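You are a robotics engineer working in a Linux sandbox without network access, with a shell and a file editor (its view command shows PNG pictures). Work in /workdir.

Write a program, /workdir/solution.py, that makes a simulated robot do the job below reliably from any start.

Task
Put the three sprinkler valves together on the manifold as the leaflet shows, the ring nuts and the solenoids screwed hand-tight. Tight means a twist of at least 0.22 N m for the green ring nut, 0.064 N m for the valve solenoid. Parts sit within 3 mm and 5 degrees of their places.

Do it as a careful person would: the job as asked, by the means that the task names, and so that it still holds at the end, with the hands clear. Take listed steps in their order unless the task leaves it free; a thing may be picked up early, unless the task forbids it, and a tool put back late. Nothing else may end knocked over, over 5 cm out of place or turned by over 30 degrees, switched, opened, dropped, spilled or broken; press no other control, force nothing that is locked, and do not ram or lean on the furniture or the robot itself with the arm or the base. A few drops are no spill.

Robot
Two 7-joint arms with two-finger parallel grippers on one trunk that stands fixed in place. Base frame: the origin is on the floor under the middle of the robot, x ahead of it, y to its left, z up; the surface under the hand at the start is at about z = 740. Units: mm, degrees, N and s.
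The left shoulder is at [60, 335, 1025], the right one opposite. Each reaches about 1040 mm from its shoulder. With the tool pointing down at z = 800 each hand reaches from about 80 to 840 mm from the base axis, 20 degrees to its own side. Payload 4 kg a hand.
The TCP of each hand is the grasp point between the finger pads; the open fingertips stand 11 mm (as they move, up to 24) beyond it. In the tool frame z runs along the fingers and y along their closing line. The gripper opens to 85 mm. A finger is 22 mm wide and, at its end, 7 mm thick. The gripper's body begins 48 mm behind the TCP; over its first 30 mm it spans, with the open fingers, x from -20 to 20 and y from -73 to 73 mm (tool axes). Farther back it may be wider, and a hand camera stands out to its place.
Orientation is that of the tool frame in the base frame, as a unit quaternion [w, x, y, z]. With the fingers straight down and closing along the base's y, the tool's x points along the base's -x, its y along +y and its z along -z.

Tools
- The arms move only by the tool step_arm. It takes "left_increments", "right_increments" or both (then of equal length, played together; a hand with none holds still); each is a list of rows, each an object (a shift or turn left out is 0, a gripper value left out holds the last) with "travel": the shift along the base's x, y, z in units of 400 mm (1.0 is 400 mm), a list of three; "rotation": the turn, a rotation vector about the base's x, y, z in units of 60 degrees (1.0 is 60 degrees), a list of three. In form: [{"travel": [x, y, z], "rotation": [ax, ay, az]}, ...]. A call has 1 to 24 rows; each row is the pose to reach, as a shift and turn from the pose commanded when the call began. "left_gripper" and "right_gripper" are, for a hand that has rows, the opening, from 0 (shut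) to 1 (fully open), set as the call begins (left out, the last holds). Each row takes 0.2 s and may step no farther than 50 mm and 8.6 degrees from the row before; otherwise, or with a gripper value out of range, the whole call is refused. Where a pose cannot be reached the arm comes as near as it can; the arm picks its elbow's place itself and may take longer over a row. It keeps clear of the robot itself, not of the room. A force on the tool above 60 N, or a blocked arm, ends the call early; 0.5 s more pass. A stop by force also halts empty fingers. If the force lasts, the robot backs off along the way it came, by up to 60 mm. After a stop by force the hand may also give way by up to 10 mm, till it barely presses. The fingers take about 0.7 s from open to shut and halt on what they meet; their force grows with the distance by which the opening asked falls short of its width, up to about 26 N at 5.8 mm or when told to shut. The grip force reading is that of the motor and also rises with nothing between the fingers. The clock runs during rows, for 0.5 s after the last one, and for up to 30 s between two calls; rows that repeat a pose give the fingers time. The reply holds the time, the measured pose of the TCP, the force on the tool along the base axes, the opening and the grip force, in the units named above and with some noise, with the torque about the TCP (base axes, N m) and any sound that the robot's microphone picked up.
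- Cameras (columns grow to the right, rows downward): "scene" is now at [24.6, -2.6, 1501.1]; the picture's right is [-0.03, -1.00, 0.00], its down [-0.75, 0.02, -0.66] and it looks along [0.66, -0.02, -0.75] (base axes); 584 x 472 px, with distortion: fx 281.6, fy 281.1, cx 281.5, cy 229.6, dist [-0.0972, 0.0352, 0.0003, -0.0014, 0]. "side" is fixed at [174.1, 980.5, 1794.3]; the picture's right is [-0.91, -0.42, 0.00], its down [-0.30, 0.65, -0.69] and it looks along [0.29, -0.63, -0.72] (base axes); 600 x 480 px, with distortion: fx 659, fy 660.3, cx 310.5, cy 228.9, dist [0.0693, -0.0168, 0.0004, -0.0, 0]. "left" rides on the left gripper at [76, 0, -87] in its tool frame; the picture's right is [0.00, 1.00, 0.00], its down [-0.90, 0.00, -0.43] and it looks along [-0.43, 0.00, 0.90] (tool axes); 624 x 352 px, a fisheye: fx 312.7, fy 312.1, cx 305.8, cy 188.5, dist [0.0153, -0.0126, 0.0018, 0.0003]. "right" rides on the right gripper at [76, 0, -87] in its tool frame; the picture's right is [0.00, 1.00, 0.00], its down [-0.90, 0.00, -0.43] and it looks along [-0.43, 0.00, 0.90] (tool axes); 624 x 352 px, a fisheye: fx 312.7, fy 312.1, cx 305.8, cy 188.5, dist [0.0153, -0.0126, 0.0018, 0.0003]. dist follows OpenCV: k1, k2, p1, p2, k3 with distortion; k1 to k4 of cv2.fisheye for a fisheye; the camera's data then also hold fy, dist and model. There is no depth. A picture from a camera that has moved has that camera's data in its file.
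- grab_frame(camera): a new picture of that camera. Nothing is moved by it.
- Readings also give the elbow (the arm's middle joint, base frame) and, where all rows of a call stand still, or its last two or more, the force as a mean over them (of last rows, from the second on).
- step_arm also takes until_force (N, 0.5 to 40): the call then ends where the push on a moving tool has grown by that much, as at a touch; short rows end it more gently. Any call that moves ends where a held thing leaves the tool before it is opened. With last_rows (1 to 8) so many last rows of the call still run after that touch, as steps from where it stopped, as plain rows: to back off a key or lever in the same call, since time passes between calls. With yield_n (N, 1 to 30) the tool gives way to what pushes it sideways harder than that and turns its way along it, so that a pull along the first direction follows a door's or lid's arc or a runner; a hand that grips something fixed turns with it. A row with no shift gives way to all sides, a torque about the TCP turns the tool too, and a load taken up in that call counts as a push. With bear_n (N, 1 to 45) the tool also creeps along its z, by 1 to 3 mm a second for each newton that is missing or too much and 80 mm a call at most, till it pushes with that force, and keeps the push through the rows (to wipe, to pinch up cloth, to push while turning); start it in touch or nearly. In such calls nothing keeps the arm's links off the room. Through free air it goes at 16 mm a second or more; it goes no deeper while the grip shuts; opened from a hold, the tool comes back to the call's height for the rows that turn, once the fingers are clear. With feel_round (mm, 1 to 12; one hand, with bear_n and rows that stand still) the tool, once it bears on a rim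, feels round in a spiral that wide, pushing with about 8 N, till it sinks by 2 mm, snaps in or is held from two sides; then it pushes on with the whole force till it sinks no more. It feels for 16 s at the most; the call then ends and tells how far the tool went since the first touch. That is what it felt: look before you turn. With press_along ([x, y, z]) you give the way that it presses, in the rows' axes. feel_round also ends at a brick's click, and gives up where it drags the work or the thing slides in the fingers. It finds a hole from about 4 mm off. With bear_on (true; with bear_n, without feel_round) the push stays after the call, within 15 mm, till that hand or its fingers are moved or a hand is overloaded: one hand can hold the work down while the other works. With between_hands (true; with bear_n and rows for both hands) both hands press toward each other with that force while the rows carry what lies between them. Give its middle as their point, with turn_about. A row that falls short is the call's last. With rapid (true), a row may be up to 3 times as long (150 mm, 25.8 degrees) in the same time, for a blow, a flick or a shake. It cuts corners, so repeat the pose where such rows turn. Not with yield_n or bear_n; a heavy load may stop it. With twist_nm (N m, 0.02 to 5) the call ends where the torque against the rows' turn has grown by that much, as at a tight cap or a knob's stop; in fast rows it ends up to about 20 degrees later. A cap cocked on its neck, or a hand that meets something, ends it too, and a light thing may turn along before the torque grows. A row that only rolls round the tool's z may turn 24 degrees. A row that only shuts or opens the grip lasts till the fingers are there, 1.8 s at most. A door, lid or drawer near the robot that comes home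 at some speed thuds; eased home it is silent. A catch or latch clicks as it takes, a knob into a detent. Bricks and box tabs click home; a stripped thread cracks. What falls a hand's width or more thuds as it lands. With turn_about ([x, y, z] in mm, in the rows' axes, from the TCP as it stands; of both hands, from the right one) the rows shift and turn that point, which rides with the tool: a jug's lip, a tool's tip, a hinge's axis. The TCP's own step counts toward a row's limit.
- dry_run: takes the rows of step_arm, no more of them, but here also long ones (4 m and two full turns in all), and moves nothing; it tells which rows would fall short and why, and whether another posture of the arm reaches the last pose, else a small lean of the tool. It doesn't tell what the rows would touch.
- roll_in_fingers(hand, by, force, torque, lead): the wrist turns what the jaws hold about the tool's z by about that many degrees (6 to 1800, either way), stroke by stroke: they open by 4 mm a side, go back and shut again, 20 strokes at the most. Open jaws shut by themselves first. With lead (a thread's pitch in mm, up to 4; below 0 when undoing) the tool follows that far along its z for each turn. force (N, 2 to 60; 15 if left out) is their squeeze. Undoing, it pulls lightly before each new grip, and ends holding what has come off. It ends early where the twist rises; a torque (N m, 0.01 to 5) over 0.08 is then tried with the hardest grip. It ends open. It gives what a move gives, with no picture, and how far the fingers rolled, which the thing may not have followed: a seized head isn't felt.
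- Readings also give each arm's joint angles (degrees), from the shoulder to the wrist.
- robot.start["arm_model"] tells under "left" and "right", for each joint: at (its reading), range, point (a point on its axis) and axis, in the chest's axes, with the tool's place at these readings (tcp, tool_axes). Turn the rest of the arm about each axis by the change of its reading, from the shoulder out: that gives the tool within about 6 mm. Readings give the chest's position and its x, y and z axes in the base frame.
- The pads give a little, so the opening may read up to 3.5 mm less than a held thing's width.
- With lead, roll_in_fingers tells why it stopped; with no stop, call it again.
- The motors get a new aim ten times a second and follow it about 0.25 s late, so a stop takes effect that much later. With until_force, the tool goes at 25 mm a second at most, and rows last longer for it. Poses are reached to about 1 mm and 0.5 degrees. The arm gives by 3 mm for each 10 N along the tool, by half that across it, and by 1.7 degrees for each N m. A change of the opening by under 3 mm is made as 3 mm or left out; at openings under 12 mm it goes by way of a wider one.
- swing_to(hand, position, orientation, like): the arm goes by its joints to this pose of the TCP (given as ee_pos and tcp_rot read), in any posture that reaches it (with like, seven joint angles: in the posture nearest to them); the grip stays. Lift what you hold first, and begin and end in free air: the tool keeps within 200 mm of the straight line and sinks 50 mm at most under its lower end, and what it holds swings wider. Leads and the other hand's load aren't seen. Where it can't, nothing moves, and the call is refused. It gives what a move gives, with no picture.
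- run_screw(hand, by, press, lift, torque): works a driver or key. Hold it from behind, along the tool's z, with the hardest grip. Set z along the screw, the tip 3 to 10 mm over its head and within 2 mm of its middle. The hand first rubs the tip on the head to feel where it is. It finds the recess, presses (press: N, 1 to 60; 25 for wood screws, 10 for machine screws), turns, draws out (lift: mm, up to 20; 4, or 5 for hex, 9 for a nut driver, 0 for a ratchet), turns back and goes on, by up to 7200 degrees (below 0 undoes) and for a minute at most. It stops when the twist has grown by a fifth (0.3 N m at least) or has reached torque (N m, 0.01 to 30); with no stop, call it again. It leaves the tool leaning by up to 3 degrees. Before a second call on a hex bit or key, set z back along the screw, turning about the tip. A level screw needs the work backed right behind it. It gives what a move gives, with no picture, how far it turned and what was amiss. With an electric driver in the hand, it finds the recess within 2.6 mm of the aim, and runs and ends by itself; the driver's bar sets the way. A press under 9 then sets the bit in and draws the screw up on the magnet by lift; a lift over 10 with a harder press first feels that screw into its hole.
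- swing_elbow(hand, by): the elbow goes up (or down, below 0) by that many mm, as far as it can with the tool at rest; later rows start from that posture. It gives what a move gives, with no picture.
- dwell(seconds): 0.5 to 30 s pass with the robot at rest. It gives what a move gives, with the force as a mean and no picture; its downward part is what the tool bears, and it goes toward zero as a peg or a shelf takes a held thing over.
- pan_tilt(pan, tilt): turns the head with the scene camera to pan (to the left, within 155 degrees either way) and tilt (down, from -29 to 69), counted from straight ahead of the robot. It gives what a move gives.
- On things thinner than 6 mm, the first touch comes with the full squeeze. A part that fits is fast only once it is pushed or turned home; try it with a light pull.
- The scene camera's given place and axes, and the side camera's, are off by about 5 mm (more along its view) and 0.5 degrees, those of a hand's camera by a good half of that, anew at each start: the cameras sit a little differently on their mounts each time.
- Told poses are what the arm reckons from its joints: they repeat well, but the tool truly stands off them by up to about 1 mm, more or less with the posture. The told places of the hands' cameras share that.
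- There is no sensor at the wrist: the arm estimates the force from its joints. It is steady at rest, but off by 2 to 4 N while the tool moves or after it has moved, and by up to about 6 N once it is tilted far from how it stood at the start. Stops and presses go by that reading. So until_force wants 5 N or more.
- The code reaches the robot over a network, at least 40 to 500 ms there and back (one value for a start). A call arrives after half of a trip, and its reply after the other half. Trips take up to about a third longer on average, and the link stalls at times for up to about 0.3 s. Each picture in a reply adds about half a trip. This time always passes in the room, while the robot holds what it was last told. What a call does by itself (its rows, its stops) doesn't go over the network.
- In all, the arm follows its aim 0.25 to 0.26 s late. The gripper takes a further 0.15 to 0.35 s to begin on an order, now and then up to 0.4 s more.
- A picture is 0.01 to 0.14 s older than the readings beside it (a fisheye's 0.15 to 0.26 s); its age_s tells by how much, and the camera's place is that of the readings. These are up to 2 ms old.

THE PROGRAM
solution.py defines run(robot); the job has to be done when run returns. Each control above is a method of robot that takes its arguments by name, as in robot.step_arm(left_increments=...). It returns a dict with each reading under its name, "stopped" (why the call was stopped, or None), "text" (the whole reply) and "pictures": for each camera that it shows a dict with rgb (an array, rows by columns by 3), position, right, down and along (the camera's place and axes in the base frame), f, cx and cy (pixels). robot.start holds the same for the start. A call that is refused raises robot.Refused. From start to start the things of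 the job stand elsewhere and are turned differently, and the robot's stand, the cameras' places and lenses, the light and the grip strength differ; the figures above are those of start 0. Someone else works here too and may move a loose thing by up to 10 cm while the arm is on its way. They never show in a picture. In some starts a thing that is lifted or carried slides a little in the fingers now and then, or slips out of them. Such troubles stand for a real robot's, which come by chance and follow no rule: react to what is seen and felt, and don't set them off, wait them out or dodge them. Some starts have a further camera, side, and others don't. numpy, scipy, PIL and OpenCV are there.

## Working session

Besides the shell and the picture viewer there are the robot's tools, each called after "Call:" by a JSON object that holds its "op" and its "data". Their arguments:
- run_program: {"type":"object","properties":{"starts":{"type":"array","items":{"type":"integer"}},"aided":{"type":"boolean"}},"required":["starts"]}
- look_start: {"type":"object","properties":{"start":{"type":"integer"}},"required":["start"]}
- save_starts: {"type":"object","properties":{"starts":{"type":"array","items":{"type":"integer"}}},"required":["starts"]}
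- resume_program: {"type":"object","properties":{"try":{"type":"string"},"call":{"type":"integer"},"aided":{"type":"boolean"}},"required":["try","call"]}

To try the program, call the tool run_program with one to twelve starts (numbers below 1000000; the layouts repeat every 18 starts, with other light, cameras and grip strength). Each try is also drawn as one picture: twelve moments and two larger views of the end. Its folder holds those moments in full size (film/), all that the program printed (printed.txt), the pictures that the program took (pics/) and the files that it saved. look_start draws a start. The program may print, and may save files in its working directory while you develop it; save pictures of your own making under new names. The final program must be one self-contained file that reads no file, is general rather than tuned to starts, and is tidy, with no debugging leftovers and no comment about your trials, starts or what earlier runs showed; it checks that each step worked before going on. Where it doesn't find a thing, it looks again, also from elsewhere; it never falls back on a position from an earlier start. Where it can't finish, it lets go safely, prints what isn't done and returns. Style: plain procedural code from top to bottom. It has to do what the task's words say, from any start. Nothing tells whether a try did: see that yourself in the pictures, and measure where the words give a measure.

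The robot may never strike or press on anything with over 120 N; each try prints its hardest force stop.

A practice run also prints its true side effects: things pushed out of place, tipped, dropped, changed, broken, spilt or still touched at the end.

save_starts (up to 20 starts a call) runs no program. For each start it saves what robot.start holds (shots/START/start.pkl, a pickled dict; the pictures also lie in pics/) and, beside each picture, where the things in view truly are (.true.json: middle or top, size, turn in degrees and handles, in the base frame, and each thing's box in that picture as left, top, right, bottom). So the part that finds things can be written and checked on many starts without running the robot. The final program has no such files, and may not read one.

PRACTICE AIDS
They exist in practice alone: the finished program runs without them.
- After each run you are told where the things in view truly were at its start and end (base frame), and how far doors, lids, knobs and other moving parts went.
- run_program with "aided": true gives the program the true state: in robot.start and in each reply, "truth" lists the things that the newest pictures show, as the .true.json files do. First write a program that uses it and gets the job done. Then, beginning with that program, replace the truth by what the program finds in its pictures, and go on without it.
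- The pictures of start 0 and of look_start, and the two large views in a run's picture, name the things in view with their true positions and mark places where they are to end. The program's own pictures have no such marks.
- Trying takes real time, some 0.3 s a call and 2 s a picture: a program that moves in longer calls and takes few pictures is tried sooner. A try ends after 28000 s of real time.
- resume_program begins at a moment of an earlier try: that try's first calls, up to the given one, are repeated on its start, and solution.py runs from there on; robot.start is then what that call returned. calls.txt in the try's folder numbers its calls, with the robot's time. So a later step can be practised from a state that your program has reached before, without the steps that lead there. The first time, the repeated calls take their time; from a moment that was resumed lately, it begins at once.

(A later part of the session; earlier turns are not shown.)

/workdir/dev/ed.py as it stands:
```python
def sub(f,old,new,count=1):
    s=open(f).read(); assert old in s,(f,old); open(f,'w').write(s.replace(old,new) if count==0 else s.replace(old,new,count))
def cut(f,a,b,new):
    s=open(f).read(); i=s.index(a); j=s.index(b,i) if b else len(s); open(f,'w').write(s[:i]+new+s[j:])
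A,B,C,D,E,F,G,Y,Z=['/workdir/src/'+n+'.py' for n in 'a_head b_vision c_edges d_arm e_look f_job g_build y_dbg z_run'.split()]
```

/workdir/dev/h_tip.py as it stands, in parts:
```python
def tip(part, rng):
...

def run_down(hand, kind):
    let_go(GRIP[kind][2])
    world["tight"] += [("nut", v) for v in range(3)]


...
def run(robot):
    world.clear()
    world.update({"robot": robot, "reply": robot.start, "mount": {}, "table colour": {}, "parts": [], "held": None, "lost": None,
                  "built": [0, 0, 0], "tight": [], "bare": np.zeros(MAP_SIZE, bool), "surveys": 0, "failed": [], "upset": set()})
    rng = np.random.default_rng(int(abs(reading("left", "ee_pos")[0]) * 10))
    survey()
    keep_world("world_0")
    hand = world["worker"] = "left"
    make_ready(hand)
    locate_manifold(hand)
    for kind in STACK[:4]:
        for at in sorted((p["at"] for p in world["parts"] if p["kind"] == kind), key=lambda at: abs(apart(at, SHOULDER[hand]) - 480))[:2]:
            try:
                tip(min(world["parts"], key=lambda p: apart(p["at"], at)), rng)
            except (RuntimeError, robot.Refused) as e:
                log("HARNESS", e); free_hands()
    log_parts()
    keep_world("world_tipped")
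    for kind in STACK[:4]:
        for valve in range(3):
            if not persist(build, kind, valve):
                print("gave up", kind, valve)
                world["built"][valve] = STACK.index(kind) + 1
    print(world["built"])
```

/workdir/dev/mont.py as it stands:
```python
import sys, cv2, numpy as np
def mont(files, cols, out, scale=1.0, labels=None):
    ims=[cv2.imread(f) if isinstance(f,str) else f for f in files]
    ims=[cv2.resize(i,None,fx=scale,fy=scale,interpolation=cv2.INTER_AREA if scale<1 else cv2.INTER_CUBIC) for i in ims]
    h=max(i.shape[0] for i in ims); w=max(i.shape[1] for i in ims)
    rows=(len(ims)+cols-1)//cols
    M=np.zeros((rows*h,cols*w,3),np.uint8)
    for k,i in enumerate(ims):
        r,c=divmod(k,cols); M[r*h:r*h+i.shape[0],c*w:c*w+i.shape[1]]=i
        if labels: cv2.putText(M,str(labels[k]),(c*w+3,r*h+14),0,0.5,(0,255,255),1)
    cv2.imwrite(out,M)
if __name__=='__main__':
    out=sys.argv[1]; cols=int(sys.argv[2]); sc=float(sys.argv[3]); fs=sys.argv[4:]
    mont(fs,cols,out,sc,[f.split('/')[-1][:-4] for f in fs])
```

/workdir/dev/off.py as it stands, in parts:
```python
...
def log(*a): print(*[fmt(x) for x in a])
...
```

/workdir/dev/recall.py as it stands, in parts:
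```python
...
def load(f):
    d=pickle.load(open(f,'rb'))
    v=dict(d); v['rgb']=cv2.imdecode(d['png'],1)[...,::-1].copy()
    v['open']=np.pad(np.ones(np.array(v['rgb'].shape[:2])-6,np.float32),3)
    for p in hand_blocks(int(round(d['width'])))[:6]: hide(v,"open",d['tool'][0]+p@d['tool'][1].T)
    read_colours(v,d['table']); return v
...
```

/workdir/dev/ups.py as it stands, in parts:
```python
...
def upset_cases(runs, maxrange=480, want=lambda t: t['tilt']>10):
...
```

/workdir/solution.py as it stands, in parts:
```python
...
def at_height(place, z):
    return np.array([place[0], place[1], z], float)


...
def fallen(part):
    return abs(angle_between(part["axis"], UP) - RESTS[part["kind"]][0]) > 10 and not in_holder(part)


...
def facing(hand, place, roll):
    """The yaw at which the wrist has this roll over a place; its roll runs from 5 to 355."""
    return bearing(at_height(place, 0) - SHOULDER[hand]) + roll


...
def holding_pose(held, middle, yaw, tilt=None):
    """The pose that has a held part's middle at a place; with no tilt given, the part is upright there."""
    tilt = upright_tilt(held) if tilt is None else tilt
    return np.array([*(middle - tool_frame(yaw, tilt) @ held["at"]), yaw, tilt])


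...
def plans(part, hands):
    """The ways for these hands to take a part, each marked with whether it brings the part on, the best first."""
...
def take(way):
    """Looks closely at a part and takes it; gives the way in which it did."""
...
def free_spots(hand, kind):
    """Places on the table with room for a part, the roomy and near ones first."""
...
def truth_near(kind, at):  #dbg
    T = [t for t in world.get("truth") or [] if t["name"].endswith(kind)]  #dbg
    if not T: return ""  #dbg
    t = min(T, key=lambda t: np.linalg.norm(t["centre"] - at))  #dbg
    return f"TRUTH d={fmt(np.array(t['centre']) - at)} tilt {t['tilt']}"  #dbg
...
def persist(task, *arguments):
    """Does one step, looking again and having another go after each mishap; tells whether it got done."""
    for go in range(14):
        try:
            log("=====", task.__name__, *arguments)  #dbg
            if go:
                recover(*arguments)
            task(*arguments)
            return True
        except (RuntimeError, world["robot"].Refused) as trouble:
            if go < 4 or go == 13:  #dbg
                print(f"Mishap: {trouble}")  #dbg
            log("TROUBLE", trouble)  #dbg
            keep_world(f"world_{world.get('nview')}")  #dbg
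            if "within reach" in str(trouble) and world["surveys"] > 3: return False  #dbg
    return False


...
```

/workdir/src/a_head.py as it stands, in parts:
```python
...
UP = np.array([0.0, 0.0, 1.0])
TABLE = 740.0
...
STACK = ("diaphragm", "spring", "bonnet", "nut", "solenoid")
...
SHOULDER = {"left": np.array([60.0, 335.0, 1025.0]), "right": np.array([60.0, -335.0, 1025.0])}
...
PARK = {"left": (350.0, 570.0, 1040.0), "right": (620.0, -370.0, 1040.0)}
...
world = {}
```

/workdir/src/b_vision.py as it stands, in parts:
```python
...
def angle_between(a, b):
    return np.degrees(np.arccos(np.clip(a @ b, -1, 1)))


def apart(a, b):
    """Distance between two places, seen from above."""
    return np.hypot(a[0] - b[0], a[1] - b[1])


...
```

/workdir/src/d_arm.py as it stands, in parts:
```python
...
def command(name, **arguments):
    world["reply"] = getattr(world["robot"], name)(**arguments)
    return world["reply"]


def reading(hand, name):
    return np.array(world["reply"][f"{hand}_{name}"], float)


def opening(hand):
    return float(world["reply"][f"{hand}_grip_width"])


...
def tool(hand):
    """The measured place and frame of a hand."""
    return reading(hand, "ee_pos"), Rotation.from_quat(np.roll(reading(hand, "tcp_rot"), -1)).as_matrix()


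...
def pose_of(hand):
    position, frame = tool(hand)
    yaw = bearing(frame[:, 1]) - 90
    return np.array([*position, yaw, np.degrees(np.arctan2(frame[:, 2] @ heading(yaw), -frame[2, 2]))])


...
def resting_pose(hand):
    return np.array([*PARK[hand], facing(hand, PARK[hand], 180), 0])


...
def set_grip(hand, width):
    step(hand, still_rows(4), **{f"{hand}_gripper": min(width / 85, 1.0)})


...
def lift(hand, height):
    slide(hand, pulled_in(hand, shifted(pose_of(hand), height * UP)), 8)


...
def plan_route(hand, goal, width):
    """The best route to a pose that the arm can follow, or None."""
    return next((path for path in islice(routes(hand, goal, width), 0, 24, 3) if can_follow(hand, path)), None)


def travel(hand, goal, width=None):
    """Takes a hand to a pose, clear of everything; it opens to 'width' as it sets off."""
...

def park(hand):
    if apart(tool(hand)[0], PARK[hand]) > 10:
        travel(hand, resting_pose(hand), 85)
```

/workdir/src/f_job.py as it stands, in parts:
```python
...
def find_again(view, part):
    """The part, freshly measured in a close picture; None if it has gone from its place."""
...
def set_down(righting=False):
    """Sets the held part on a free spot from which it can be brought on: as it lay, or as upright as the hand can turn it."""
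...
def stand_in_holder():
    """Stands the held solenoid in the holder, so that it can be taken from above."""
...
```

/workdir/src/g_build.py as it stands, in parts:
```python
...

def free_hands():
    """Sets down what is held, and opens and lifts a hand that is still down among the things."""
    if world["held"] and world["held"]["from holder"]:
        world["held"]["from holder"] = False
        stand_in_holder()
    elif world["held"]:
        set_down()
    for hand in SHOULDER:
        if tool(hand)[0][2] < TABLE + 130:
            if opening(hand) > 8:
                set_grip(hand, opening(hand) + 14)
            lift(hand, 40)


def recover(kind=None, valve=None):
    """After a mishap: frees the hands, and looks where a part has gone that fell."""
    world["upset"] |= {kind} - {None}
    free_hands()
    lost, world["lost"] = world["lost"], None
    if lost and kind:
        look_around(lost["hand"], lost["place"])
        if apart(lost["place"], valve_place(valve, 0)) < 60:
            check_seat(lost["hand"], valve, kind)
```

```bash
cd /workdir; grep -n "" runs/023_start76/log.txt | awk -F'[: ]' '$2>=285 && $2<=345' | grep -v "  part" | cut -c1-260 | head -40; grep -h "swing_to" runs/*/calls.txt | head -3; grep -c elbow runs/021_*/log.txt; grep -h "DRY\|TROUBLE" runs/021_*/log.txt | cut -c1-200
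```

```text
220:288 step left 12 {left_gripper: 0.92} [ 344.1 -225.9  807.3 -159.7   33.1] w 78.50 F [-1.  -1.4  1.8]  
221:293 step left 23 {until_force: 7} [ 344.1 -226.3  765.4 -159.7   33.1] w 78.50 F [-1.  -1.9  0.6]  
222:295 step left 4 {left_gripper: 0.00} [ 344.3 -226.4  765.1 -160.2   33. ] w 58.80 F [-0.8 -2.1  0.2]  
223:297 step left 6 {} [ 344.1 -225.9  795.4 -160.2   33. ] w 58.80 F [ 0.2 -1.4  1.2]  
224:302 step left 22 {} [ 364.7 -269.2  820.8   82.9  -51.3] w 58.80 F [-1.1 -1.4  0.1]  
225:302 elbow left [ 425.   220.1 1204.1] 1283.09
226:310 step left 8 {} [ 390.3 -290.   838.    63.5  -71.5] w 58.80 F [ 0.4 -1.4 -0.8]  
227:310 HARNESS the left hand did not arrive: None
228:310 SET DOWN nut [ 353.2 -288.1  765.6  330.    33. ] lean 0.00 (558.47, 55.00, 27.92, 91.31, 1259.56)
229:316 step left 22 {} [ 353.  -288.   838.3  -30.    32.6] w 58.80 F [-0.2 -0.8  0.8]  
230:318 step left 5 {} [ 353.7 -288.1  784.7  -29.9   33.3] w 58.80 F [-0.5 -1.2  0.2]  
231:321 step left 17 {until_force: 7} [ 353.4 -289.1  765.   -30.2   33. ] w 58.80 F [ 0.  -0.4  0.3] stopped in row 16 (left hand): the force on the tool changed by as much as was asked; the commanded pose now lies on the row's line, as far along as the tool 
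232:323 step left 4 {left_gripper: 0.88} [ 353.5 -289.1  765.   -30.2   33. ] w 75.10 F [ 0.1 -0.6 -0.4]  
233:325 step left 6 {} [ 353.3 -289.   795.2  -30.2   33. ] w 75.10 F [-0.1  0.   0.2]  
234:327 step left 4 {left_gripper: 1.00} [ 353.3 -289.   795.2  -30.2   33. ] w 85.30 F [-0.2  0.   0.2]  
235:329 step left 7 {} [ 354.  -289.1  835.3  -30.2   33. ] w 85.30 F [0.  0.  1.1]  
236:333 step left 18 {left_gripper: 0.92} [ 584.  -128.9  838.    20.5    9.9] w 78.00 F [-0.3  0.   0.8]  
237:333 VIEW 25 left
238:333   guess nut [ 567.2 -136.1  749. ] lean 0.00 share 0.49 fit 625.43
239:333 measured nut [ 567.2 -136.1  749. ] lean 0.00 0.00 like 0.81 TRUTH d=[-0.17  0.06  0.  ] tilt 0
240:333 GRASP nut left [ 559.9 -138.7  765.2   20.    33. ] True cost 0.54 opening 78.40
241:338 step left 11 {left_gripper: 0.92} [ 559.7 -138.7  806.6   20.1   32.5] w 78.50 F [ 0.1 -0.2  0.9]  
242:343 step left 23 {until_force: 7} [ 560.4 -139.1  765.2   20.    33.5] w 78.00 F [ 0.4 -1.8  1. ]  
243:345 step left 4 {left_gripper: 0.00} [ 560.4 -139.1  765.3   20.    33.5] w 58.80 F [ 0.4 -1.7  1.1]  
168 368.6 s swing_to
169 373.3 s swing_to
170 379.4 s swing_to
runs/021_start54/log.txt:5
runs/021_start63/log.txt:6
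runs/021_start65/log.txt:2
268 DRY (row 18: the arm would meet the other arm; short by 55.0 mm and 5.0 degrees; another posture of the arm reaches the last pose) 22 [-24.9  10.2  17.5  96.7  -2.8  73.6   3.8] [ 376.3 -263.4  83
268 DRY (row 18: the arm would meet the other arm; short by 55.0 mm and 5.0 degrees; another posture of the arm reaches the last pose) 22 [-24.9  10.2  17.5  96.7  -2.8  73.6   3.8] [ 376.3 -263.4  83
268 DRY (row 18: the arm would meet the other arm; short by 66.0 mm and 7.0 degrees; another posture of the arm reaches the last pose) 22 [-24.9  10.2  17.5  96.7  -2.8  73.6   3.8] [ 376.3 -263.4  83
268 DRY (row 18: the arm would meet the other arm; short by 8.0 mm and 1.0 degrees; another posture of the arm reaches the last pose) 23 [-24.9  10.2  17.5  96.7  -2.8  73.6   3.8] [ 376.3 -263.4  834
268 DRY (row 19: the arm would meet the other arm; short by 38.0 mm and 4.0 degrees; another posture of the arm reaches the last pose) 23 [-24.9  10.2  17.5  96.7  -2.8  73.6   3.8] [ 376.3 -263.4  83
268 DRY (row 19: the arm would meet the other arm; short by 38.0 mm and 4.0 degrees; another posture of the arm reaches the last pose) 23 [-24.9  10.2  17.5  96.7  -2.8  73.6   3.8] [ 376.3 -263.4  83
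268 DRY (row 18: the arm would meet the other arm; short by 19.0 mm and 2.0 degrees; another posture of the arm reaches the last pose) 21 [-24.9  10.2  17.5  96.7  -2.8  73.6   3.8] [ 376.3 -263.4  83
1266 DRY (row 18: the arm would meet the other arm; short by 61.0 mm and 6.0 degrees; another posture of the arm reaches the last pose) 22 [-21.9  10.1  21.5  97.   -3.9  73.4   5.4] [ 376.3 -263.4  8
1266 DRY (row 18: the arm would meet the other arm; short by 61.0 mm and 6.0 degrees; another posture of the arm reaches the last pose) 22 [-21.9  10.1  21.5  97.   -3.9  73.4   5.4] [ 376.3 -263.4  8
1266 DRY (row 17: the arm would meet the other arm; short by 7.0 mm and 1.0 degrees; another posture of the arm reaches the last pose) 22 [-21.9  10.1  21.5  97.   -3.9  73.4   5.4] [ 376.3 -263.4  83
1266 DRY (row 19: the arm would meet the other arm; short by 58.0 mm and 6.0 degrees; another posture of the arm reaches the last pose) 23 [-21.9  10.1  21.5  97.   -3.9  73.4   5.4] [ 376.3 -263.4  8
1266 DRY (row 18: the arm would meet the other arm; short by 4.0 mm and 0.0 degrees; another posture of the arm reaches the last pose) 23 [-21.9  10.1  21.5  97.   -3.9  73.4   5.4] [ 376.3 -263.4  83
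1266 DRY (row 18: the arm would meet the other arm; short by 4.0 mm and 0.0 degrees; another posture of the arm reaches the last pose) 23 [-21.9  10.1  21.5  97.   -3.9  73.4   5.4] [ 376.3 -263.4  83
1266 DRY (row 18: the arm would meet the other arm; short by 36.0 mm and 3.0 degrees; another posture of the arm reaches the last pose) 21 [-21.9  10.1  21.5  97.   -3.9  73.4   5.4] [ 376.3 -263.4  8
102 TROUBLE the fingers missed the diaphragm
```

```bash
cd /workdir; grep -l swing_to runs/*/calls.txt; grep -rn "swing_to" dev/*.py | cut -c1-220 | head; f=$(grep -l swing_to runs/*/calls.txt | head -1); d=$(dirname $f); ls $d | head; grep -n -i -B1 -A2 "swing" $d/printed.txt | cut -c1-260 | head -30; python3 - <<'EOF'
import pickle,glob,numpy as np
np.set_printoptions(precision=0,suppress=True,linewidth=200)
for f in sorted(glob.glob('/workdir/shots/*/start.pkl'))[:12]:
    s=pickle.load(open(f,'rb'))
    print(np.array(s['left_ee_pos']),np.array(s['left_joint angles']),np.array(s['right_ee_pos']),np.array(s['right_joint angles']))
print([ (j['range']) for j in s['arm_model']['left']['joints']] if 'joints' in s['arm_model']['left'] else s['arm_model']['left'])
EOF
```

```text
runs/010_start0/calls.txt
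runs/011_start0/calls.txt
runs/012_start0/calls.txt
runs/013_start0/calls.txt
dev/e7.py:21:        q=R.as_quat(); r=note(robot.swing_to(hand=h,position=p,orientation=[q[3],*q[:3]],like=like)); show('swing',h); say(r); print(r['left_joint angles'],r['left_elbow'])
dev/e8.py:8:    r=note(robot.swing_to(hand=h,position=list(G+[0,0,170]),orientation=[q[3],*q[:3]],like=[-30,29,0,90,0,60,-60])); show('swing',h); print(r['right_joint angles'],r['right_elbow'])
calls.txt
film
film.png
pics
printed.txt
solution.py
20-cw 1.0 -89.4 815.9 Fz 10.1 Tz 0.56 58.9 [90.0, -113.0] []
21:swing t 368.6 [500.0, 335.0, 949.9] [0.001, 0.965, -0.261, -0.001] F [-2.1, 2.3, -0.2] T [-0.13, -0.27, 0.04] w 46.8 gf 0.0 stop None
22-   TEXT [] STOP None
23-[-15.0, 24.9, -20.4, 95.1, 9.6, 61.9, 22.1] [226.8, 380.9, 1407.0]
24:swing t 373.3 [499.4, 200.0, 949.4] [0.0, -0.499, 0.866, 0.0] F [-0.7, -0.1, 1.9] T [0.19, 0.11, -0.24] w 46.8 gf 0.0 stop None
25-   TEXT [] STOP None
26-[1.5, 27.3, -22.1, 91.8, 11.1, 63.1, 93.7] [251.0, 331.0, 1400.0]
27:swing t 379.4 [330.4, 400.2, 950.0] [0.001, 0.985, 0.173, 0.0] F [-0.8, 0.3, 0.0] T [0.27, -0.06, 0.02] w 46.8 gf 0.0 stop None
28-   TEXT [] STOP None
29-[-29.6, 4.0, -15.6, 122.2, 1.2, 53.9, -6.5] [81.1, 349.1, 1445.0]
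[ 421.  186. 1091.] [ -1.  13. -29.  86.   6.  83. 152.] [ 483. -251. 1072.] [-30.  29. -67.  81.  27.  87. 145.]
[ 497.  220. 1017.] [ -8.  24. -33.  85.  13.  74. 154.] [ 442. -126. 1043.] [  2.  22. -38.  85.  13.  78. 140.]
[ 450.   97. 1066.] [ 15.  22. -24.  78.   9.  82. 142.] [ 457. -294. 1060.] [-44.  35. -85.  88.  35.  88. 140.]
[ 527.  133. 1003.] [  6.  32. -29.  75.  15.  77. 145.] [ 452. -302. 1088.] [-46.  31. -83.  85.  30.  91. 145.]
[ 437.  143. 1063.] [ -3.  20. -42.  84.  14.  81. 140.] [ 405. -216. 1094.] [-36.  20. -74.  88.  19.  86. 141.]
[ 476.  262. 1067.] [140. -45.  83.  86.  45.  98. 128.] [ 483. -249. 1040.] [-31.  33. -71.  85.  32.  84. 140.]
[ 481.  251. 1047.] [-18.  22. -42.  85.  15.  79. 155.] [ 438. -139. 1066.] [ -2.  20. -41.  83.  13.  81. 141.]
[ 534.  101. 1021.] [  9.  34. -31.  68.  17.  82. 142.] [ 472. -269. 1051.] [-38.  35. -80.  86.  34.  87. 138.]
[480. 256. 996.] [-12.  22. -31.  93.  12.  69. 159.] [ 510. -188. 1034.] [-13.  32. -51.  78.  24.  82. 142.]
[ 430.  161. 1054.] [-11.  20. -50.  88.  16.  79. 140.] [ 434. -154. 1076.] [ -5.  19. -42.  84.  12.  83. 143.]
[530. 119. 992.] [  6.  34. -32.  75.  18.  76. 142.] [ 419. -189. 1102.] [-22.  18. -59.  84.  15.  87. 143.]
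[ 442.  128. 1098.] [  7.  19. -30.  77.   9.  87. 144.] [ 509. -189. 1015.] [-13.  32. -51.  81.  25.  78. 142.]
{'at': [7.13, 18.99, -30.16, 76.58, 9.38, 86.88, 143.46], 'range': [[-175.0, 175.0], [-126.0, 126.0], [-175.0, 175.0], [2.0, 145.0], [-175.0, 175.0], [-117.0, 117.0], [-175.0, 175.0]], 'point': [[60.0, 330.0, -128.4], [60.7, 335.3, 0.0], [129.4, 333.2, 198.9], [193.7, 319.6, 398.9], [357.4, 190.9, 388.6], [442.4, 127.9, 382.9], [442.2, 127.6, 215.4]], 'axis': [[0.0, 0.0, -1.0], [0.1242, 0.9923, 0.0], [0.3229, -0.0404, 0.9456], [0.5788, 0.7989, -0.1635], [0.8033, -0.593, -0.0543], [0.5939, 0.8046, -0.0009], [-0.0004, -0.0008, -1.0]], 'slides': [False, False, False, False, False, False, False], 'tcp': [442.2, 127.5, 73.4], 'tool_axes': [[-1.0, -0.0018, 0.0004], [-0.0018, 1.0, -0.0008], [-0.0004, -0.0008, -1.0]]}
```

```bash
cd /workdir; python3 - <<'EOF'
exec(open('/workdir/dev/ed.py').read())
sub(D,'''def park(hand):
    if apart(tool(hand)[0], PARK[hand]) > 10:
        travel(hand, resting_pose(hand), 85)
''','''def parked(hand):
    return apart(tool(hand)[0], PARK[hand]) < 10


def park(hand):
    if not parked(hand):
        travel(hand, resting_pose(hand), 85)


def untangle(hand):
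    """Swings an arm back to how it began, if its wrist has flipped over or it has no way to its rest."""
    if reading(hand, "joint angles")[5] < 0 or not (parked(hand) or plan_route(hand, resting_pose(hand), 0)):
        lift(hand, max(0, TABLE + 280 - tool(hand)[0][2]))
        log("UNTANGLE", hand, pose_of(hand), reading(hand, "joint angles"))  #dbg
        if tool(hand)[0][2] > TABLE + 220:
            position, orientation, joints = (list(world["robot"].start[f"{hand}_{name}"]) for name in ("ee_pos", "tcp_rot", "joint angles"))
            command("swing_to", hand=hand, position=position, orientation=orientation, like=joints)
''')
cut(G,'def free_hands():','def recover(','''def free_hands():
    """Opens and lifts a hand that is still down among the things, and sets down what is held."""
    held = world["held"]
    for hand in SHOULDER:
        if tool(hand)[0][2] < TABLE + 130:
            if opening(hand) > 8 and not (held and held["hand"] == hand):
                set_grip(hand, opening(hand) + 14)
            lift(hand, 40)
        untangle(hand)
    if held and held["from holder"]:
        held["from holder"] = False
        stand_in_holder()
    elif held:
        set_down()


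''')
EOF
cat dev/h_drop.py; cat > dev/fa.py <<'EOF'
# find_again on recorded close views of fallen or upset parts
exec(open('/workdir/dev/ups.py').read().split("\nif __name__")[0])
for run in sys.argv[1:]:
    world.clear(); world.update(pickle.load(open(f'/workdir/runs/{run}/world_0.pkl','rb'))); world['upset']=set(STACK[:4]); seen=set()
    for f,v,kind,c,t in upset_cases([run],240,lambda t:True):
        if (tuple(c.round(-1))) in seen: continue
        seen.add(tuple(c.round(-1)))
        world.update(v['world']); world['truth']=v['truth']
        p=find_again(v,{'kind':kind,'at':c})
        print(run[-2:],f[-7:-4],kind,t['tilt'],None if p is None else (round(angle_between(p['axis'],UP)),(p['at']-c).round(1)))
EOF
cat dev/off.py; time python3 dev/fa.py 023_start76 023_start78 023_start82 2>&1 | tail -50
```

```text
def true_parts():
    return [t for t in world.get("truth") or [] if t["name"].split()[-1] in STACK]


def run(robot):
    world.clear()
    world.update({"robot": robot, "reply": robot.start, "mount": {}, "table colour": {}, "parts": [], "held": None, "lost": None,
                  "built": [0, 0, 0], "tight": [], "bare": np.zeros(MAP_SIZE, bool), "surveys": 0, "failed": []})
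    rng = np.random.default_rng(int(abs(reading("left", "ee_pos")[0]) * 10))
    survey()
    keep_world("world_0")
    hand = world["worker"] = "left"
    make_ready(hand)
    locate_manifold(hand)
    todo = [(p["kind"], p["at"]) for p in world["parts"] if p["kind"] != "solenoid"]
    for kind, at in todo:
        try:
            for go in range(3):
                part = min(world["parts"], key=lambda p: apart(p["at"], at))
                ways = plans(part, [hand])
                if not ways or part["kind"] != kind: break
                take(ways[0])
                held = world["held"]
                spots = [s for s in free_spots(hand, "nut") if 300 < apart(s, SHOULDER[hand]) < 560][:1]
                spot = spots[0]
                tilt = (0, -45, -80)[go] + rng.uniform(-8, 0)
                z = TABLE + rng.uniform(70, 135) if go < 2 else TABLE + 100
                yaw = facing(hand, spot, 180)
                pose = holding_pose(held, at_height(spot, z), yaw, tilt)
                travel(hand, pose)
                world["held"] = None
                v = heading(rng.uniform(0, 360)) * rng.uniform(0, 14)
                step(hand, rows_for(hand, [shifted(pose, (v + 6 * UP) * k) for k in range(1, 6)]), left_gripper=min(1, (held["width"] + 9) / 85))
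                before = [np.array(t["centre"]) for t in true_parts()]
                travel(hand, overlook(hand, spot, 270, 180), 85)
                view = look(hand)
                cands = [t for t in true_parts() if t["name"].endswith(kind) and all(apart(t["centre"], p["at"]) > 6 for p in world["parts"] if p["kind"] == kind)]
                if not cands:
                    print(kind, go, "gone"); break
                t = min(cands, key=lambda t: apart(t["centre"], spot))
                at = np.array(t["centre"], float)
                print(kind[:3], go, "h", round(z - TABLE), "d", round(apart(at, spot)), "z", at[2], "tilt", t["tilt"], end=" | ")
                log("DROP", kind, go, t)
                world["parts"].append({"kind": kind, "at": at, "axis": UP, "likeness": 1.0, "shown": 1.0, "range": 400.0, "true tilt": t["tilt"]})
                if t["tilt"] > 10 or at[2] > 760:
                    for roll in (120, 240):
                        travel(hand, overlook(hand, at, 85, roll), 85)
                        look(hand)
                    break
        except (RuntimeError, robot.Refused, IndexError) as e:
            print("trouble", e, end=" | ")
            try: free_hands()
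            except RuntimeError: world["held"] = None
    survey()
    keep_world("world_end")
import sys,glob,pickle,time,json; sys.path.insert(0,'/workdir/dev')
from mont import mont
_src=''.join(open(f).read() for f in sorted(glob.glob('/workdir/src/*.py')))
exec(compile(_src,'sol','exec'))
def log(*a): print(*[fmt(x) for x in a])
def view_of(run,n,setworld=False):
    d=pickle.load(open(glob.glob(f'/workdir/runs/{run}*/view{n:03d}.pkl')[0],'rb'))
    v=dict(d); v['rgb']=cv2.imdecode(d['png'],1)[...,::-1].copy()
    v['open']=np.pad(np.ones(np.array(v['rgb'].shape[:2])-6,np.float32),3)
    for p in hand_blocks(int(round(d['width'])))[:6]: hide(v,"open",d['tool'][0]+p@d['tool'][1].T)
    read_colours(v,d['table'])
    if setworld: world.update(d['world'])
    return v
def pic(v,gamma=0.75,mask=True):
    im=(255*(v['rgb'][...,::-1]/255.)**gamma).astype('uint8').copy()
    if mask: cv2.drawContours(im,cv2.findContours((v['open']>0).astype('uint8'),cv2.RETR_LIST,cv2.CHAIN_APPROX_NONE)[0],-1,(255,0,255),1)
    return im
def drawn(v,kind,middle,axis=UP,s=3,h=60,gamma=0.6,frame=None,im=None,col=(255,255,0)):
    P,U,N=edges_in_view(v,kind,middle,frame_along(axis,heading(45)) if frame is None else frame); c=project(v,middle)
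    M=np.array([[s,0,h*s-c[0]*s],[0,s,h*s-c[1]*s]])
    im=cv2.warpAffine((255*(v['rgb'][...,::-1]/255.)**gamma).astype('uint8'),M,(int(2*h*s),int(2*h*s)),flags=cv2.INTER_CUBIC)
    for u in U: cv2.circle(im,tuple(int(k) for k in np.round(M@[*u,1])),0 if s<3 else 1,col,-1)
    return im
def mapim(H,parts=()):
    im=cv2.applyColorMap(np.clip((H-740)**.5*14,0,255).astype('uint8'),cv2.COLORMAP_TURBO)
    im[~world['top']]//=2
    return np.ascontiguousarray(im[::-1,::-1])
82 094 spring 90 (90, array([-3.4, -1.5, -0.5]))
  guess spring [628.1 214.2 749. ] lean 0.00 share 0.55 fit 130.08
  guess spring [628.1 213.5 748.5] lean 90.00 share 1.00 fit 49.86
measured spring [628.1 214.2 749. ] lean 0.00 0.00 like 1.46 TRUTH d=[-0.1   0.78  0.  ] tilt 0
82 110 spring 0 (0, array([ 0.1, -0.8,  0. ]))
  guess bonnet [ 432.2 -243.9  756.5] lean 0.00 share 0.66 fit 332.64
  guess bonnet [ 432.  -243.9  758.1] lean 114.00 share 0.41 fit 109.62
  guess bonnet [ 433.6 -247.7  756.5] lean 180.00 share 0.37 fit 119.47
measured bonnet [ 432.2 -243.9  756.5] lean 0.00 0.00 like 1.01 TRUTH d=[-0.17 -0.13 -0.5 ] tilt 0
82 171 bonnet 0 (0, array([0.2, 0.1, 0.5]))
  guess nut [ 367.8 -301.5  749. ] lean 0.00 share 0.50 fit 628.28
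  guess nut [ 381.2 -296.6  769. ] lean 90.00 share 0.26 fit 31.41
  guess nut [ 362.9 -306.1  749. ] lean 180.00 share 0.27 fit 252.12
measured nut [ 367.8 -301.5  749. ] lean 0.00 0.00 like 0.77 TRUTH d=[-1.76  2.5   0.  ] tilt 0
82 171 nut 0 (0, array([ 1.8, -2.5,  0. ]))
  guess nut [ 448.8 -146.8  749. ] lean 0.00 share 0.45 fit 305.08
  guess nut [ 447.1 -160.5  769. ] lean 90.00 share 0.22 fit 45.28
  guess nut [ 445.4 -144.3  749. ] lean 180.00 share 0.48 fit 440.01
measured nut [ 445.4 -144.3  749. ] lean 180.00 6.96 like 0.68 TRUTH d=[1.59 0.29 0.  ] tilt 180
82 177 nut 180 (180, array([-1.6, -0.3,  0. ]))
  guess bonnet [617.  586.4 756.5] lean 0.00 share 0.32 fit 71.61
  guess bonnet [617.4 589.2 758.1] lean 114.00 share 0.56 fit 187.03
  guess bonnet [617.2 587.1 756.5] lean 180.00 share 0.39 fit 46.50
measured bonnet [617.4 589.2 758.1] lean 114.00 86.95 like 0.94 TRUTH d=[ 0.56 -0.23 -0.13] tilt 114
82 186 bonnet 114 (114, array([-0.6,  0.2,  0.1]))
  guess nut [ 761.7 -143.8  749. ] lean 0.00 share 0.45 fit 514.62
  guess nut [ 760.4 -162.9  769. ] lean 90.00 share 0.22 fit 61.15
  guess nut [ 761.7 -143.9  749. ] lean 180.00 share 0.28 fit 200.25
measured nut [ 761.7 -143.8  749. ] lean 0.00 0.00 like 0.71 TRUTH d=[1.28 0.84 0.  ] tilt 0
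82 226 nut 0 (0, array([-1.3, -0.8,  0. ]))
  guess nut [361.5 -76.2 749. ] lean 0.00 share 0.48 fit 607.71
  guess nut [372.7 -88.8 769. ] lean 90.00 share 0.19 fit 11.76
  guess nut [361.7 -76.5 749. ] lean 180.00 share 0.23 fit 228.34
measured nut [361.5 -76.2 749. ] lean 0.00 0.00 like 0.80 TRUTH d=[0.54 0.15 0.  ] tilt 0
82 233 nut 0 (0, array([-0.5, -0.2,  0. ]))
  guess nut [ 564.4 -295.7  749. ] lean 0.00 share 0.13 fit -6.65
  guess nut [ 565.8 -294.8  769. ] lean 90.00 share 0.46 fit 375.51
  guess nut [ 564.7 -294.8  749. ] lean 180.00 share 0.13 fit 6.43
measured nut [ 565.8 -294.8  769. ] lean 90.00 90.54 like 0.83 TRUTH d=[ 0.23 -0.23  0.  ] tilt 90
82 255 nut 90 (90, array([-0.2,  0.2,  0. ]))
  guess nut [ 385.4 -123.3  749. ] lean 0.00 share 0.49 fit 618.96
  guess nut [ 397.9 -136.4  769. ] lean 90.00 share 0.18 fit 10.85
  guess nut [ 384.6 -121.7  749. ] lean 180.00 share 0.27 fit 232.80
measured nut [ 385.4 -123.3  749. ] lean 0.00 0.00 like 0.81 TRUTH d=[0.59 0.25 0.  ] tilt 0
82 274 nut 0 (0, array([-0.6, -0.3,  0. ]))
  guess nut [ 360.5 -172.8  749. ] lean 0.00 share 0.50 fit 635.61
  guess nut [ 373.2 -177.7  769. ] lean 90.00 share 0.21 fit 2.85
  guess nut [ 360.2 -172.   749. ] lean 180.00 share 0.27 fit 232.88
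measured nut [ 360.5 -172.8  749. ] lean 0.00 0.00 like 0.83 TRUTH d=[ 0.55 -0.19  0.  ] tilt 0
82 283 nut 0 (0, array([-0.5,  0.2,  0. ]))
real	1m29.939s
user	1m29.478s
sys	0m0.476s
```

```bash
cd /workdir; python3 - <<'EOF'
exec(open('/workdir/dev/ed.py').read())
H='/workdir/dev/h_tip.py'
sub(H,'def run_down(hand, kind):','''def drop(part, rng):
    hand, kind, at = "left", part["kind"], part["at"]
    for go in range(2):
        part = min((p for p in world["parts"] if p["kind"] == kind), key=lambda p: apart(p["at"], at))
        ways = plans(part, [hand])
        if not ways or fallen(part): return
        take(ways[0])
        held = world["held"]
        at = [s for s in free_spots(hand, "nut") if 300 < apart(s, SHOULDER[hand]) < 560][0]
        pose = holding_pose(held, at_height(at, TABLE + rng.uniform(80, 110)), facing(hand, at, 180), -80 + rng.uniform(-6, 6))
        travel(hand, pose)
        world["held"], world["lost"] = None, {**held, "place": tool(hand)[0]}
        set_grip(hand, held["width"] + 9)
        recover(kind, 0)
        log("TIPPED", kind, go, truth_near(kind, at))


def run_down(hand, kind):''')
sub(H,'''                tip(min(world''','''                (drop if kind == "diaphragm" else tip)(min(world''')
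sub(H,'except (RuntimeError, robot.Refused) as e:','except (RuntimeError, robot.Refused, IndexError) as e:')
sub(H,'''                world["built"][valve] = STACK.index(kind) + 1
    print''','''                return
    print''')
sub(Z,'if go < 4 or go == 13:  #dbg','if go < 2 or go == 13:  #dbg')
EOF
cat src/*.py dev/h_tip.py > solution.py; python3 -c "import ast;ast.parse(open('solution.py').read())"
```

```text
(no output)
```

Call:
{"op": "run_program", "data": {"starts": [74,76,78,82,80], "aided": true}}

```text
start 74: the program ran to its end; ended at 1604 s after 909 calls; force stops 0; side effects: none; picture: runs/024_start74/film.png
truly, at the start (base frame, mm): sprinkler manifold middle [510.0, 94.0, 773.0], turned 87.0 degrees; valve diaphragm middle [415.0, 415.0, 753.0], turned 96.0 degrees; valve spring middle [421.0, 532.0, 749.0], turned 119.0 degrees; valve bonnet middle [403.0, -203.0, 756.0], turned 70.0 degrees; valve diaphragm middle [332.0, 266.0, 753.0], turned 168.0 degrees; valve spring middle [482.0, 300.0, 749.0], turned 53.0 degrees; valve bonnet middle [375.0, -87.0, 756.0], turned 175.0 degrees; valve diaphragm middle [586.0, 436.0, 753.0], turned -168.0 degrees; valve spring middle [443.0, 315.0, 749.0], turned 84.0 degrees; valve bonnet middle [654.0, -77.0, 756.0], turned -61.0 degrees; green ring nut middle [410.0, -293.0, 749.0], turned 84.0 degrees; valve solenoid middle [400.0, 353.0, 754.0], turned -25.0 degrees; green ring nut middle [572.0, -199.0, 749.0], turned 87.0 degrees; valve solenoid middle [346.0, 173.0, 754.0], turned 61.0 degrees; green ring nut middle [698.0, -228.0, 749.0], turned -97.0 degrees; valve solenoid middle [649.0, 24.0, 754.0], turned -166.0 degrees
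truly, at the end (base frame, mm): sprinkler manifold middle [511.0, 90.0, 773.0], turned 87.0 degrees; valve diaphragm middle [526.0, 90.0, 800.0], turned 52.0 degrees; valve spring middle [520.0, -6.0, 808.0], turned 101.0 degrees; valve bonnet middle [520.0, -5.0, 816.0], turned 87.0 degrees; valve diaphragm middle [520.0, -5.0, 800.0], turned 167.0 degrees; valve spring middle [531.0, 184.0, 808.0], turned -40.0 degrees; valve bonnet middle [531.0, 184.0, 816.0], turned -132.0 degrees; valve diaphragm middle [531.0, 184.0, 800.0], turned 161.0 degrees; valve spring middle [526.0, 89.0, 808.0], turned 53.0 degrees; valve bonnet middle [526.0, 89.0, 816.0], turned -48.0 degrees; green ring nut middle [526.0, 90.0, 812.0], turned 162.0 degrees; valve solenoid middle [400.0, 353.0, 754.0], turned -25.0 degrees; green ring nut middle [531.0, 184.0, 812.0], turned 43.0 degrees; valve solenoid middle [346.0, 173.0, 754.0], turned 61.0 degrees; green ring nut middle [520.0, -5.0, 812.0], turned -82.0 degrees; valve solenoid middle [649.0, 24.0, 754.0], turned -166.0 degrees
Mishap: the spring does not go into its place
Mishap: the spring slipped out of the fingers
[4, 4, 4]

start 76: the program ran to its end; ended at 4688 s after 2582 calls; force stops 0; side effects: none; picture: runs/024_start76/film.png
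truly, at the start (base frame, mm): sprinkler manifold middle [530.0, 150.0, 773.0], turned -90.0 degrees; valve diaphragm middle [411.0, 351.0, 753.0], turned -89.0 degrees; valve spring middle [678.0, 221.0, 749.0], turned 70.0 degrees; valve bonnet middle [460.0, -55.0, 756.0], turned 112.0 degrees; valve diaphragm middle [600.0, 394.0, 753.0], turned 80.0 degrees; valve spring middle [328.0, 302.0, 749.0], turned 48.0 degrees; valve bonnet middle [342.0, -4.0, 756.0], turned 137.0 degrees; valve diaphragm middle [748.0, 500.0, 753.0], turned -134.0 degrees; valve spring middle [658.0, 325.0, 749.0], turned 4.0 degrees; valve bonnet middle [645.0, -42.0, 756.0], turned -176.0 degrees; green ring nut middle [337.0, -228.0, 749.0], turned -113.0 degrees; valve solenoid middle [409.0, 503.0, 754.0], turned 171.0 degrees; green ring nut middle [463.0, -251.0, 749.0], turned 140.0 degrees; valve solenoid middle [425.0, 83.0, 754.0], turned -12.0 degrees; green ring nut middle [567.0, -136.0, 749.0], turned -138.0 degrees; valve solenoid middle [474.0, -147.0, 754.0], turned -43.0 degrees
truly, at the end (base frame, mm): sprinkler manifold middle [530.0, 151.0, 773.0], turned -90.0 degrees; valve diaphragm middle [515.0, 151.0, 800.0], turned -119.0 degrees; valve spring middle [515.0, 57.0, 808.0], turned 7.0 degrees; valve bonnet middle [515.0, 56.0, 816.0], turned 151.0 degrees; valve diaphragm middle [515.0, 56.0, 800.0], turned 35.0 degrees; valve spring middle [515.0, 150.0, 808.0], turned 34.0 degrees; valve bonnet middle [514.0, 151.0, 816.0], turned 163.0 degrees; valve diaphragm middle [514.0, 246.0, 800.0], turned -163.0 degrees; valve spring middle [515.0, 246.0, 808.0], turned 1.0 degrees; valve bonnet middle [515.0, 246.0, 816.0], turned -161.0 degrees; green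 ring nut middle [515.0, 56.0, 812.0], turned -87.0 degrees; valve solenoid middle [409.0, 503.0, 754.0], turned 171.0 degrees; green ring nut middle [515.0, 246.0, 812.0], turned -160.0 degrees; valve solenoid middle [425.0, 83.0, 754.0], turned -12.0 degrees; green ring nut middle [515.0, 151.0, 812.0], turned -71.0 degrees; valve solenoid middle [474.0, -147.0, 754.0], turned -43.0 degrees
Mishap: no clear way for the left hand
Mishap: the nut could not be brought to hand
Mishap: the nut could not be brought to hand
Mishap: the nut could not be brought to hand
Mishap: the nut could not be brought to hand
[4, 4, 4]

start 78: the program ran to its end; ended at 1329 s after 743 calls; force stops 0; side effects: none; picture: runs/024_start78/film.png
truly, at the start (base frame, mm): sprinkler manifold middle [607.0, 245.0, 773.0], turned 77.0 degrees; valve diaphragm middle [633.0, 593.0, 753.0], turned 66.0 degrees; valve spring middle [460.0, 600.0, 749.0], turned 164.0 degrees; valve bonnet middle [552.0, 4.0, 756.0], turned 92.0 degrees; valve diaphragm middle [457.0, 461.0, 753.0], turned -170.0 degrees; valve spring middle [724.0, 503.0, 749.0], turned -124.0 degrees; valve bonnet middle [646.0, 3.0, 756.0], turned -59.0 degrees; valve diaphragm middle [550.0, 487.0, 753.0], turned -98.0 degrees; valve spring middle [697.0, 461.0, 749.0], turned 39.0 degrees; valve bonnet middle [391.0, 77.0, 756.0], turned -54.0 degrees; green ring nut middle [472.0, -12.0, 749.0], turned -63.0 degrees; valve solenoid middle [380.0, 416.0, 754.0], turned 14.0 degrees; green ring nut middle [516.0, -179.0, 749.0], turned -22.0 degrees; valve solenoid middle [404.0, 580.0, 754.0], turned -46.0 degrees; green ring nut middle [620.0, -89.0, 749.0], turned 77.0 degrees; valve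 solenoid middle [351.0, 290.0, 754.0], turned 178.0 degrees
truly, at the end (base frame, mm): sprinkler manifold middle [607.0, 245.0, 773.0], turned 77.0 degrees; valve diaphragm middle [623.0, 242.0, 800.0], turned 36.0 degrees; valve spring middle [644.0, 334.0, 808.0], turned -84.0 degrees; valve bonnet middle [644.0, 334.0, 816.0], turned 45.0 degrees; valve diaphragm middle [601.0, 149.0, 800.0], turned 154.0 degrees; valve bonnet middle [601.0, 149.0, 816.0], turned -59.0 degrees; valve diaphragm middle [644.0, 334.0, 800.0], turned -99.0 degrees; valve bonnet middle [622.0, 242.0, 816.0], turned -104.0 degrees; green ring nut middle [495.0, -94.0, 769.0], turned -59.0 degrees; valve solenoid middle [380.0, 416.0, 754.0], turned 14.0 degrees; green ring nut middle [432.0, -195.0, 770.0], turned -59.0 degrees; valve solenoid middle [404.0, 580.0, 754.0], turned -46.0 degrees; green ring nut middle [601.0, 149.0, 812.0], turned 93.0 degrees; valve solenoid middle [351.0, 290.0, 754.0], turned 178.0 degrees; hose clip middle [920.0, -360.0, 746.0], turned -20.0 degrees; pipe elbow middle [950.0, -250.0, 764.0], turned -65.0 degrees
Mishap: no room for the fingers at the bonnet
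Mishap: no room for the fingers at the bonnet
Mishap: no room for the fingers at the bonnet
Mishap: no clear way for the left hand
Mishap: no clear way for the left hand
Mishap: no clear way for the left hand
gave up nut 1

start 82: the program ran to its end; ended at 1322 s after 768 calls; force stops 0; side effects: none; picture: runs/024_start82/film.png
truly, at the start (base frame, mm): sprinkler manifold middle [499.0, 110.0, 773.0], turned -92.0 degrees; valve diaphragm middle [300.0, 178.0, 753.0], turned 156.0 degrees; valve spring middle [501.0, 479.0, 749.0], turned 47.0 degrees; valve bonnet middle [370.0, -81.0, 756.0], turned 92.0 degrees; valve diaphragm middle [345.0, 366.0, 753.0], turned 79.0 degrees; valve spring middle [552.0, 363.0, 749.0], turned 133.0 degrees; valve bonnet middle [581.0, -270.0, 756.0], turned 39.0 degrees; valve diaphragm middle [581.0, 459.0, 753.0], turned 120.0 degrees; valve spring middle [628.0, 215.0, 749.0], turned -112.0 degrees; valve bonnet middle [576.0, -130.0, 756.0], turned 33.0 degrees; green ring nut middle [366.0, -299.0, 749.0], turned 36.0 degrees; valve solenoid middle [315.0, 295.0, 754.0], turned -102.0 degrees; green ring nut middle [443.0, -165.0, 749.0], turned -116.0 degrees; valve solenoid middle [607.0, 318.0, 754.0], turned 109.0 degrees; green ring nut middle [763.0, -143.0, 749.0], turned -158.0 degrees; valve solenoid middle [300.0, 11.0, 754.0], turned 122.0 degrees
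truly, at the end (base frame, mm): sprinkler manifold middle [499.0, 109.0, 773.0], turned -92.0 degrees; valve spring middle [481.0, 14.0, 808.0], turned 20.0 degrees; valve bonnet middle [481.0, 15.0, 816.0], turned -163.0 degrees; valve diaphragm middle [484.0, 109.0, 800.0], turned 35.0 degrees; valve spring middle [487.0, 204.0, 808.0], turned 14.0 degrees; valve bonnet middle [487.0, 205.0, 816.0], turned 99.0 degrees; valve diaphragm middle [487.0, 204.0, 800.0], turned 75.0 degrees; valve spring middle [483.0, 109.0, 808.0], turned -38.0 degrees; valve bonnet middle [484.0, 110.0, 816.0], turned 165.0 degrees; green ring nut middle [365.0, -326.0, 749.0], turned -166.0 degrees; valve solenoid middle [315.0, 295.0, 754.0], turned -102.0 degrees; green ring nut middle [457.0, -146.0, 770.0], turned -60.0 degrees; valve solenoid middle [607.0, 318.0, 754.0], turned 109.0 degrees; green ring nut middle [763.0, -143.0, 749.0], turned -158.0 degrees; valve solenoid middle [300.0, 11.0, 754.0], turned 122.0 degrees; solenoid holder middle [365.0, 100.0, 749.0], turned -90.0 degrees
Mishap: no clear way for the left hand
Mishap: no clear way for the left hand
Mishap: no clear way for the left hand
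Mishap: no clear way for the left hand
gave up nut 0

start 80: the program ran to its end; ended at 1508 s after 797 calls; force stops 0; side effects: none; picture: runs/024_start80/film.png
truly, at the start (base frame, mm): sprinkler manifold middle [613.0, 102.0, 773.0], turned -84.0 degrees; valve diaphragm middle [685.0, 337.0, 753.0], turned 19.0 degrees; valve spring middle [474.0, 245.0, 749.0], turned 157.0 degrees; valve bonnet middle [498.0, -135.0, 756.0], turned -45.0 degrees; valve diaphragm middle [584.0, 351.0, 753.0], turned 136.0 degrees; valve spring middle [575.0, 428.0, 749.0], turned 90.0 degrees; valve bonnet middle [426.0, -232.0, 756.0], turned -121.0 degrees; valve diaphragm middle [816.0, 169.0, 753.0], turned -169.0 degrees; valve spring middle [738.0, 385.0, 749.0], turned 57.0 degrees; valve bonnet middle [660.0, -263.0, 756.0], turned 96.0 degrees; green ring nut middle [805.0, -112.0, 749.0], turned -2.0 degrees; valve solenoid middle [761.0, 168.0, 754.0], turned 6.0 degrees; green ring nut middle [775.0, 68.0, 749.0], turned 40.0 degrees; valve solenoid middle [453.0, 301.0, 754.0], turned -138.0 degrees; green ring nut middle [510.0, -315.0, 749.0], turned 179.0 degrees; valve solenoid middle [600.0, -162.0, 754.0], turned 56.0 degrees
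truly, at the end (base frame, mm): sprinkler manifold middle [614.0, 102.0, 773.0], turned -84.0 degrees; valve diaphragm middle [599.0, 101.0, 800.0], turned 5.0 degrees; valve bonnet middle [589.0, 195.0, 816.0], turned 127.0 degrees; valve diaphragm middle [589.0, 195.0, 800.0], turned 122.0 degrees; valve spring middle [609.0, 6.0, 808.0], turned 14.0 degrees; valve bonnet middle [609.0, 6.0, 816.0], turned 76.0 degrees; valve diaphragm middle [608.0, 6.0, 800.0], turned 163.0 degrees; valve spring middle [589.0, 195.0, 808.0], turned 44.0 degrees; valve bonnet middle [599.0, 100.0, 816.0], turned 141.0 degrees; green ring nut middle [599.0, 101.0, 812.0], turned 46.0 degrees; valve solenoid middle [761.0, 168.0, 754.0], turned 6.0 degrees; green ring nut middle [609.0, 6.0, 813.0], turned 25.0 degrees; valve solenoid middle [453.0, 301.0, 754.0], turned -138.0 degrees; green ring nut middle [589.0, 195.0, 812.0], turned -106.0 degrees; valve solenoid middle [600.0, -162.0, 754.0], turned 56.0 degrees; solenoid holder middle [465.0, 100.0, 749.0], turned -90.0 degrees
Mishap: the diaphragm slipped out of the fingers
Mishap: the bonnet slipped out of the fingers
[4, 4, 4]
```

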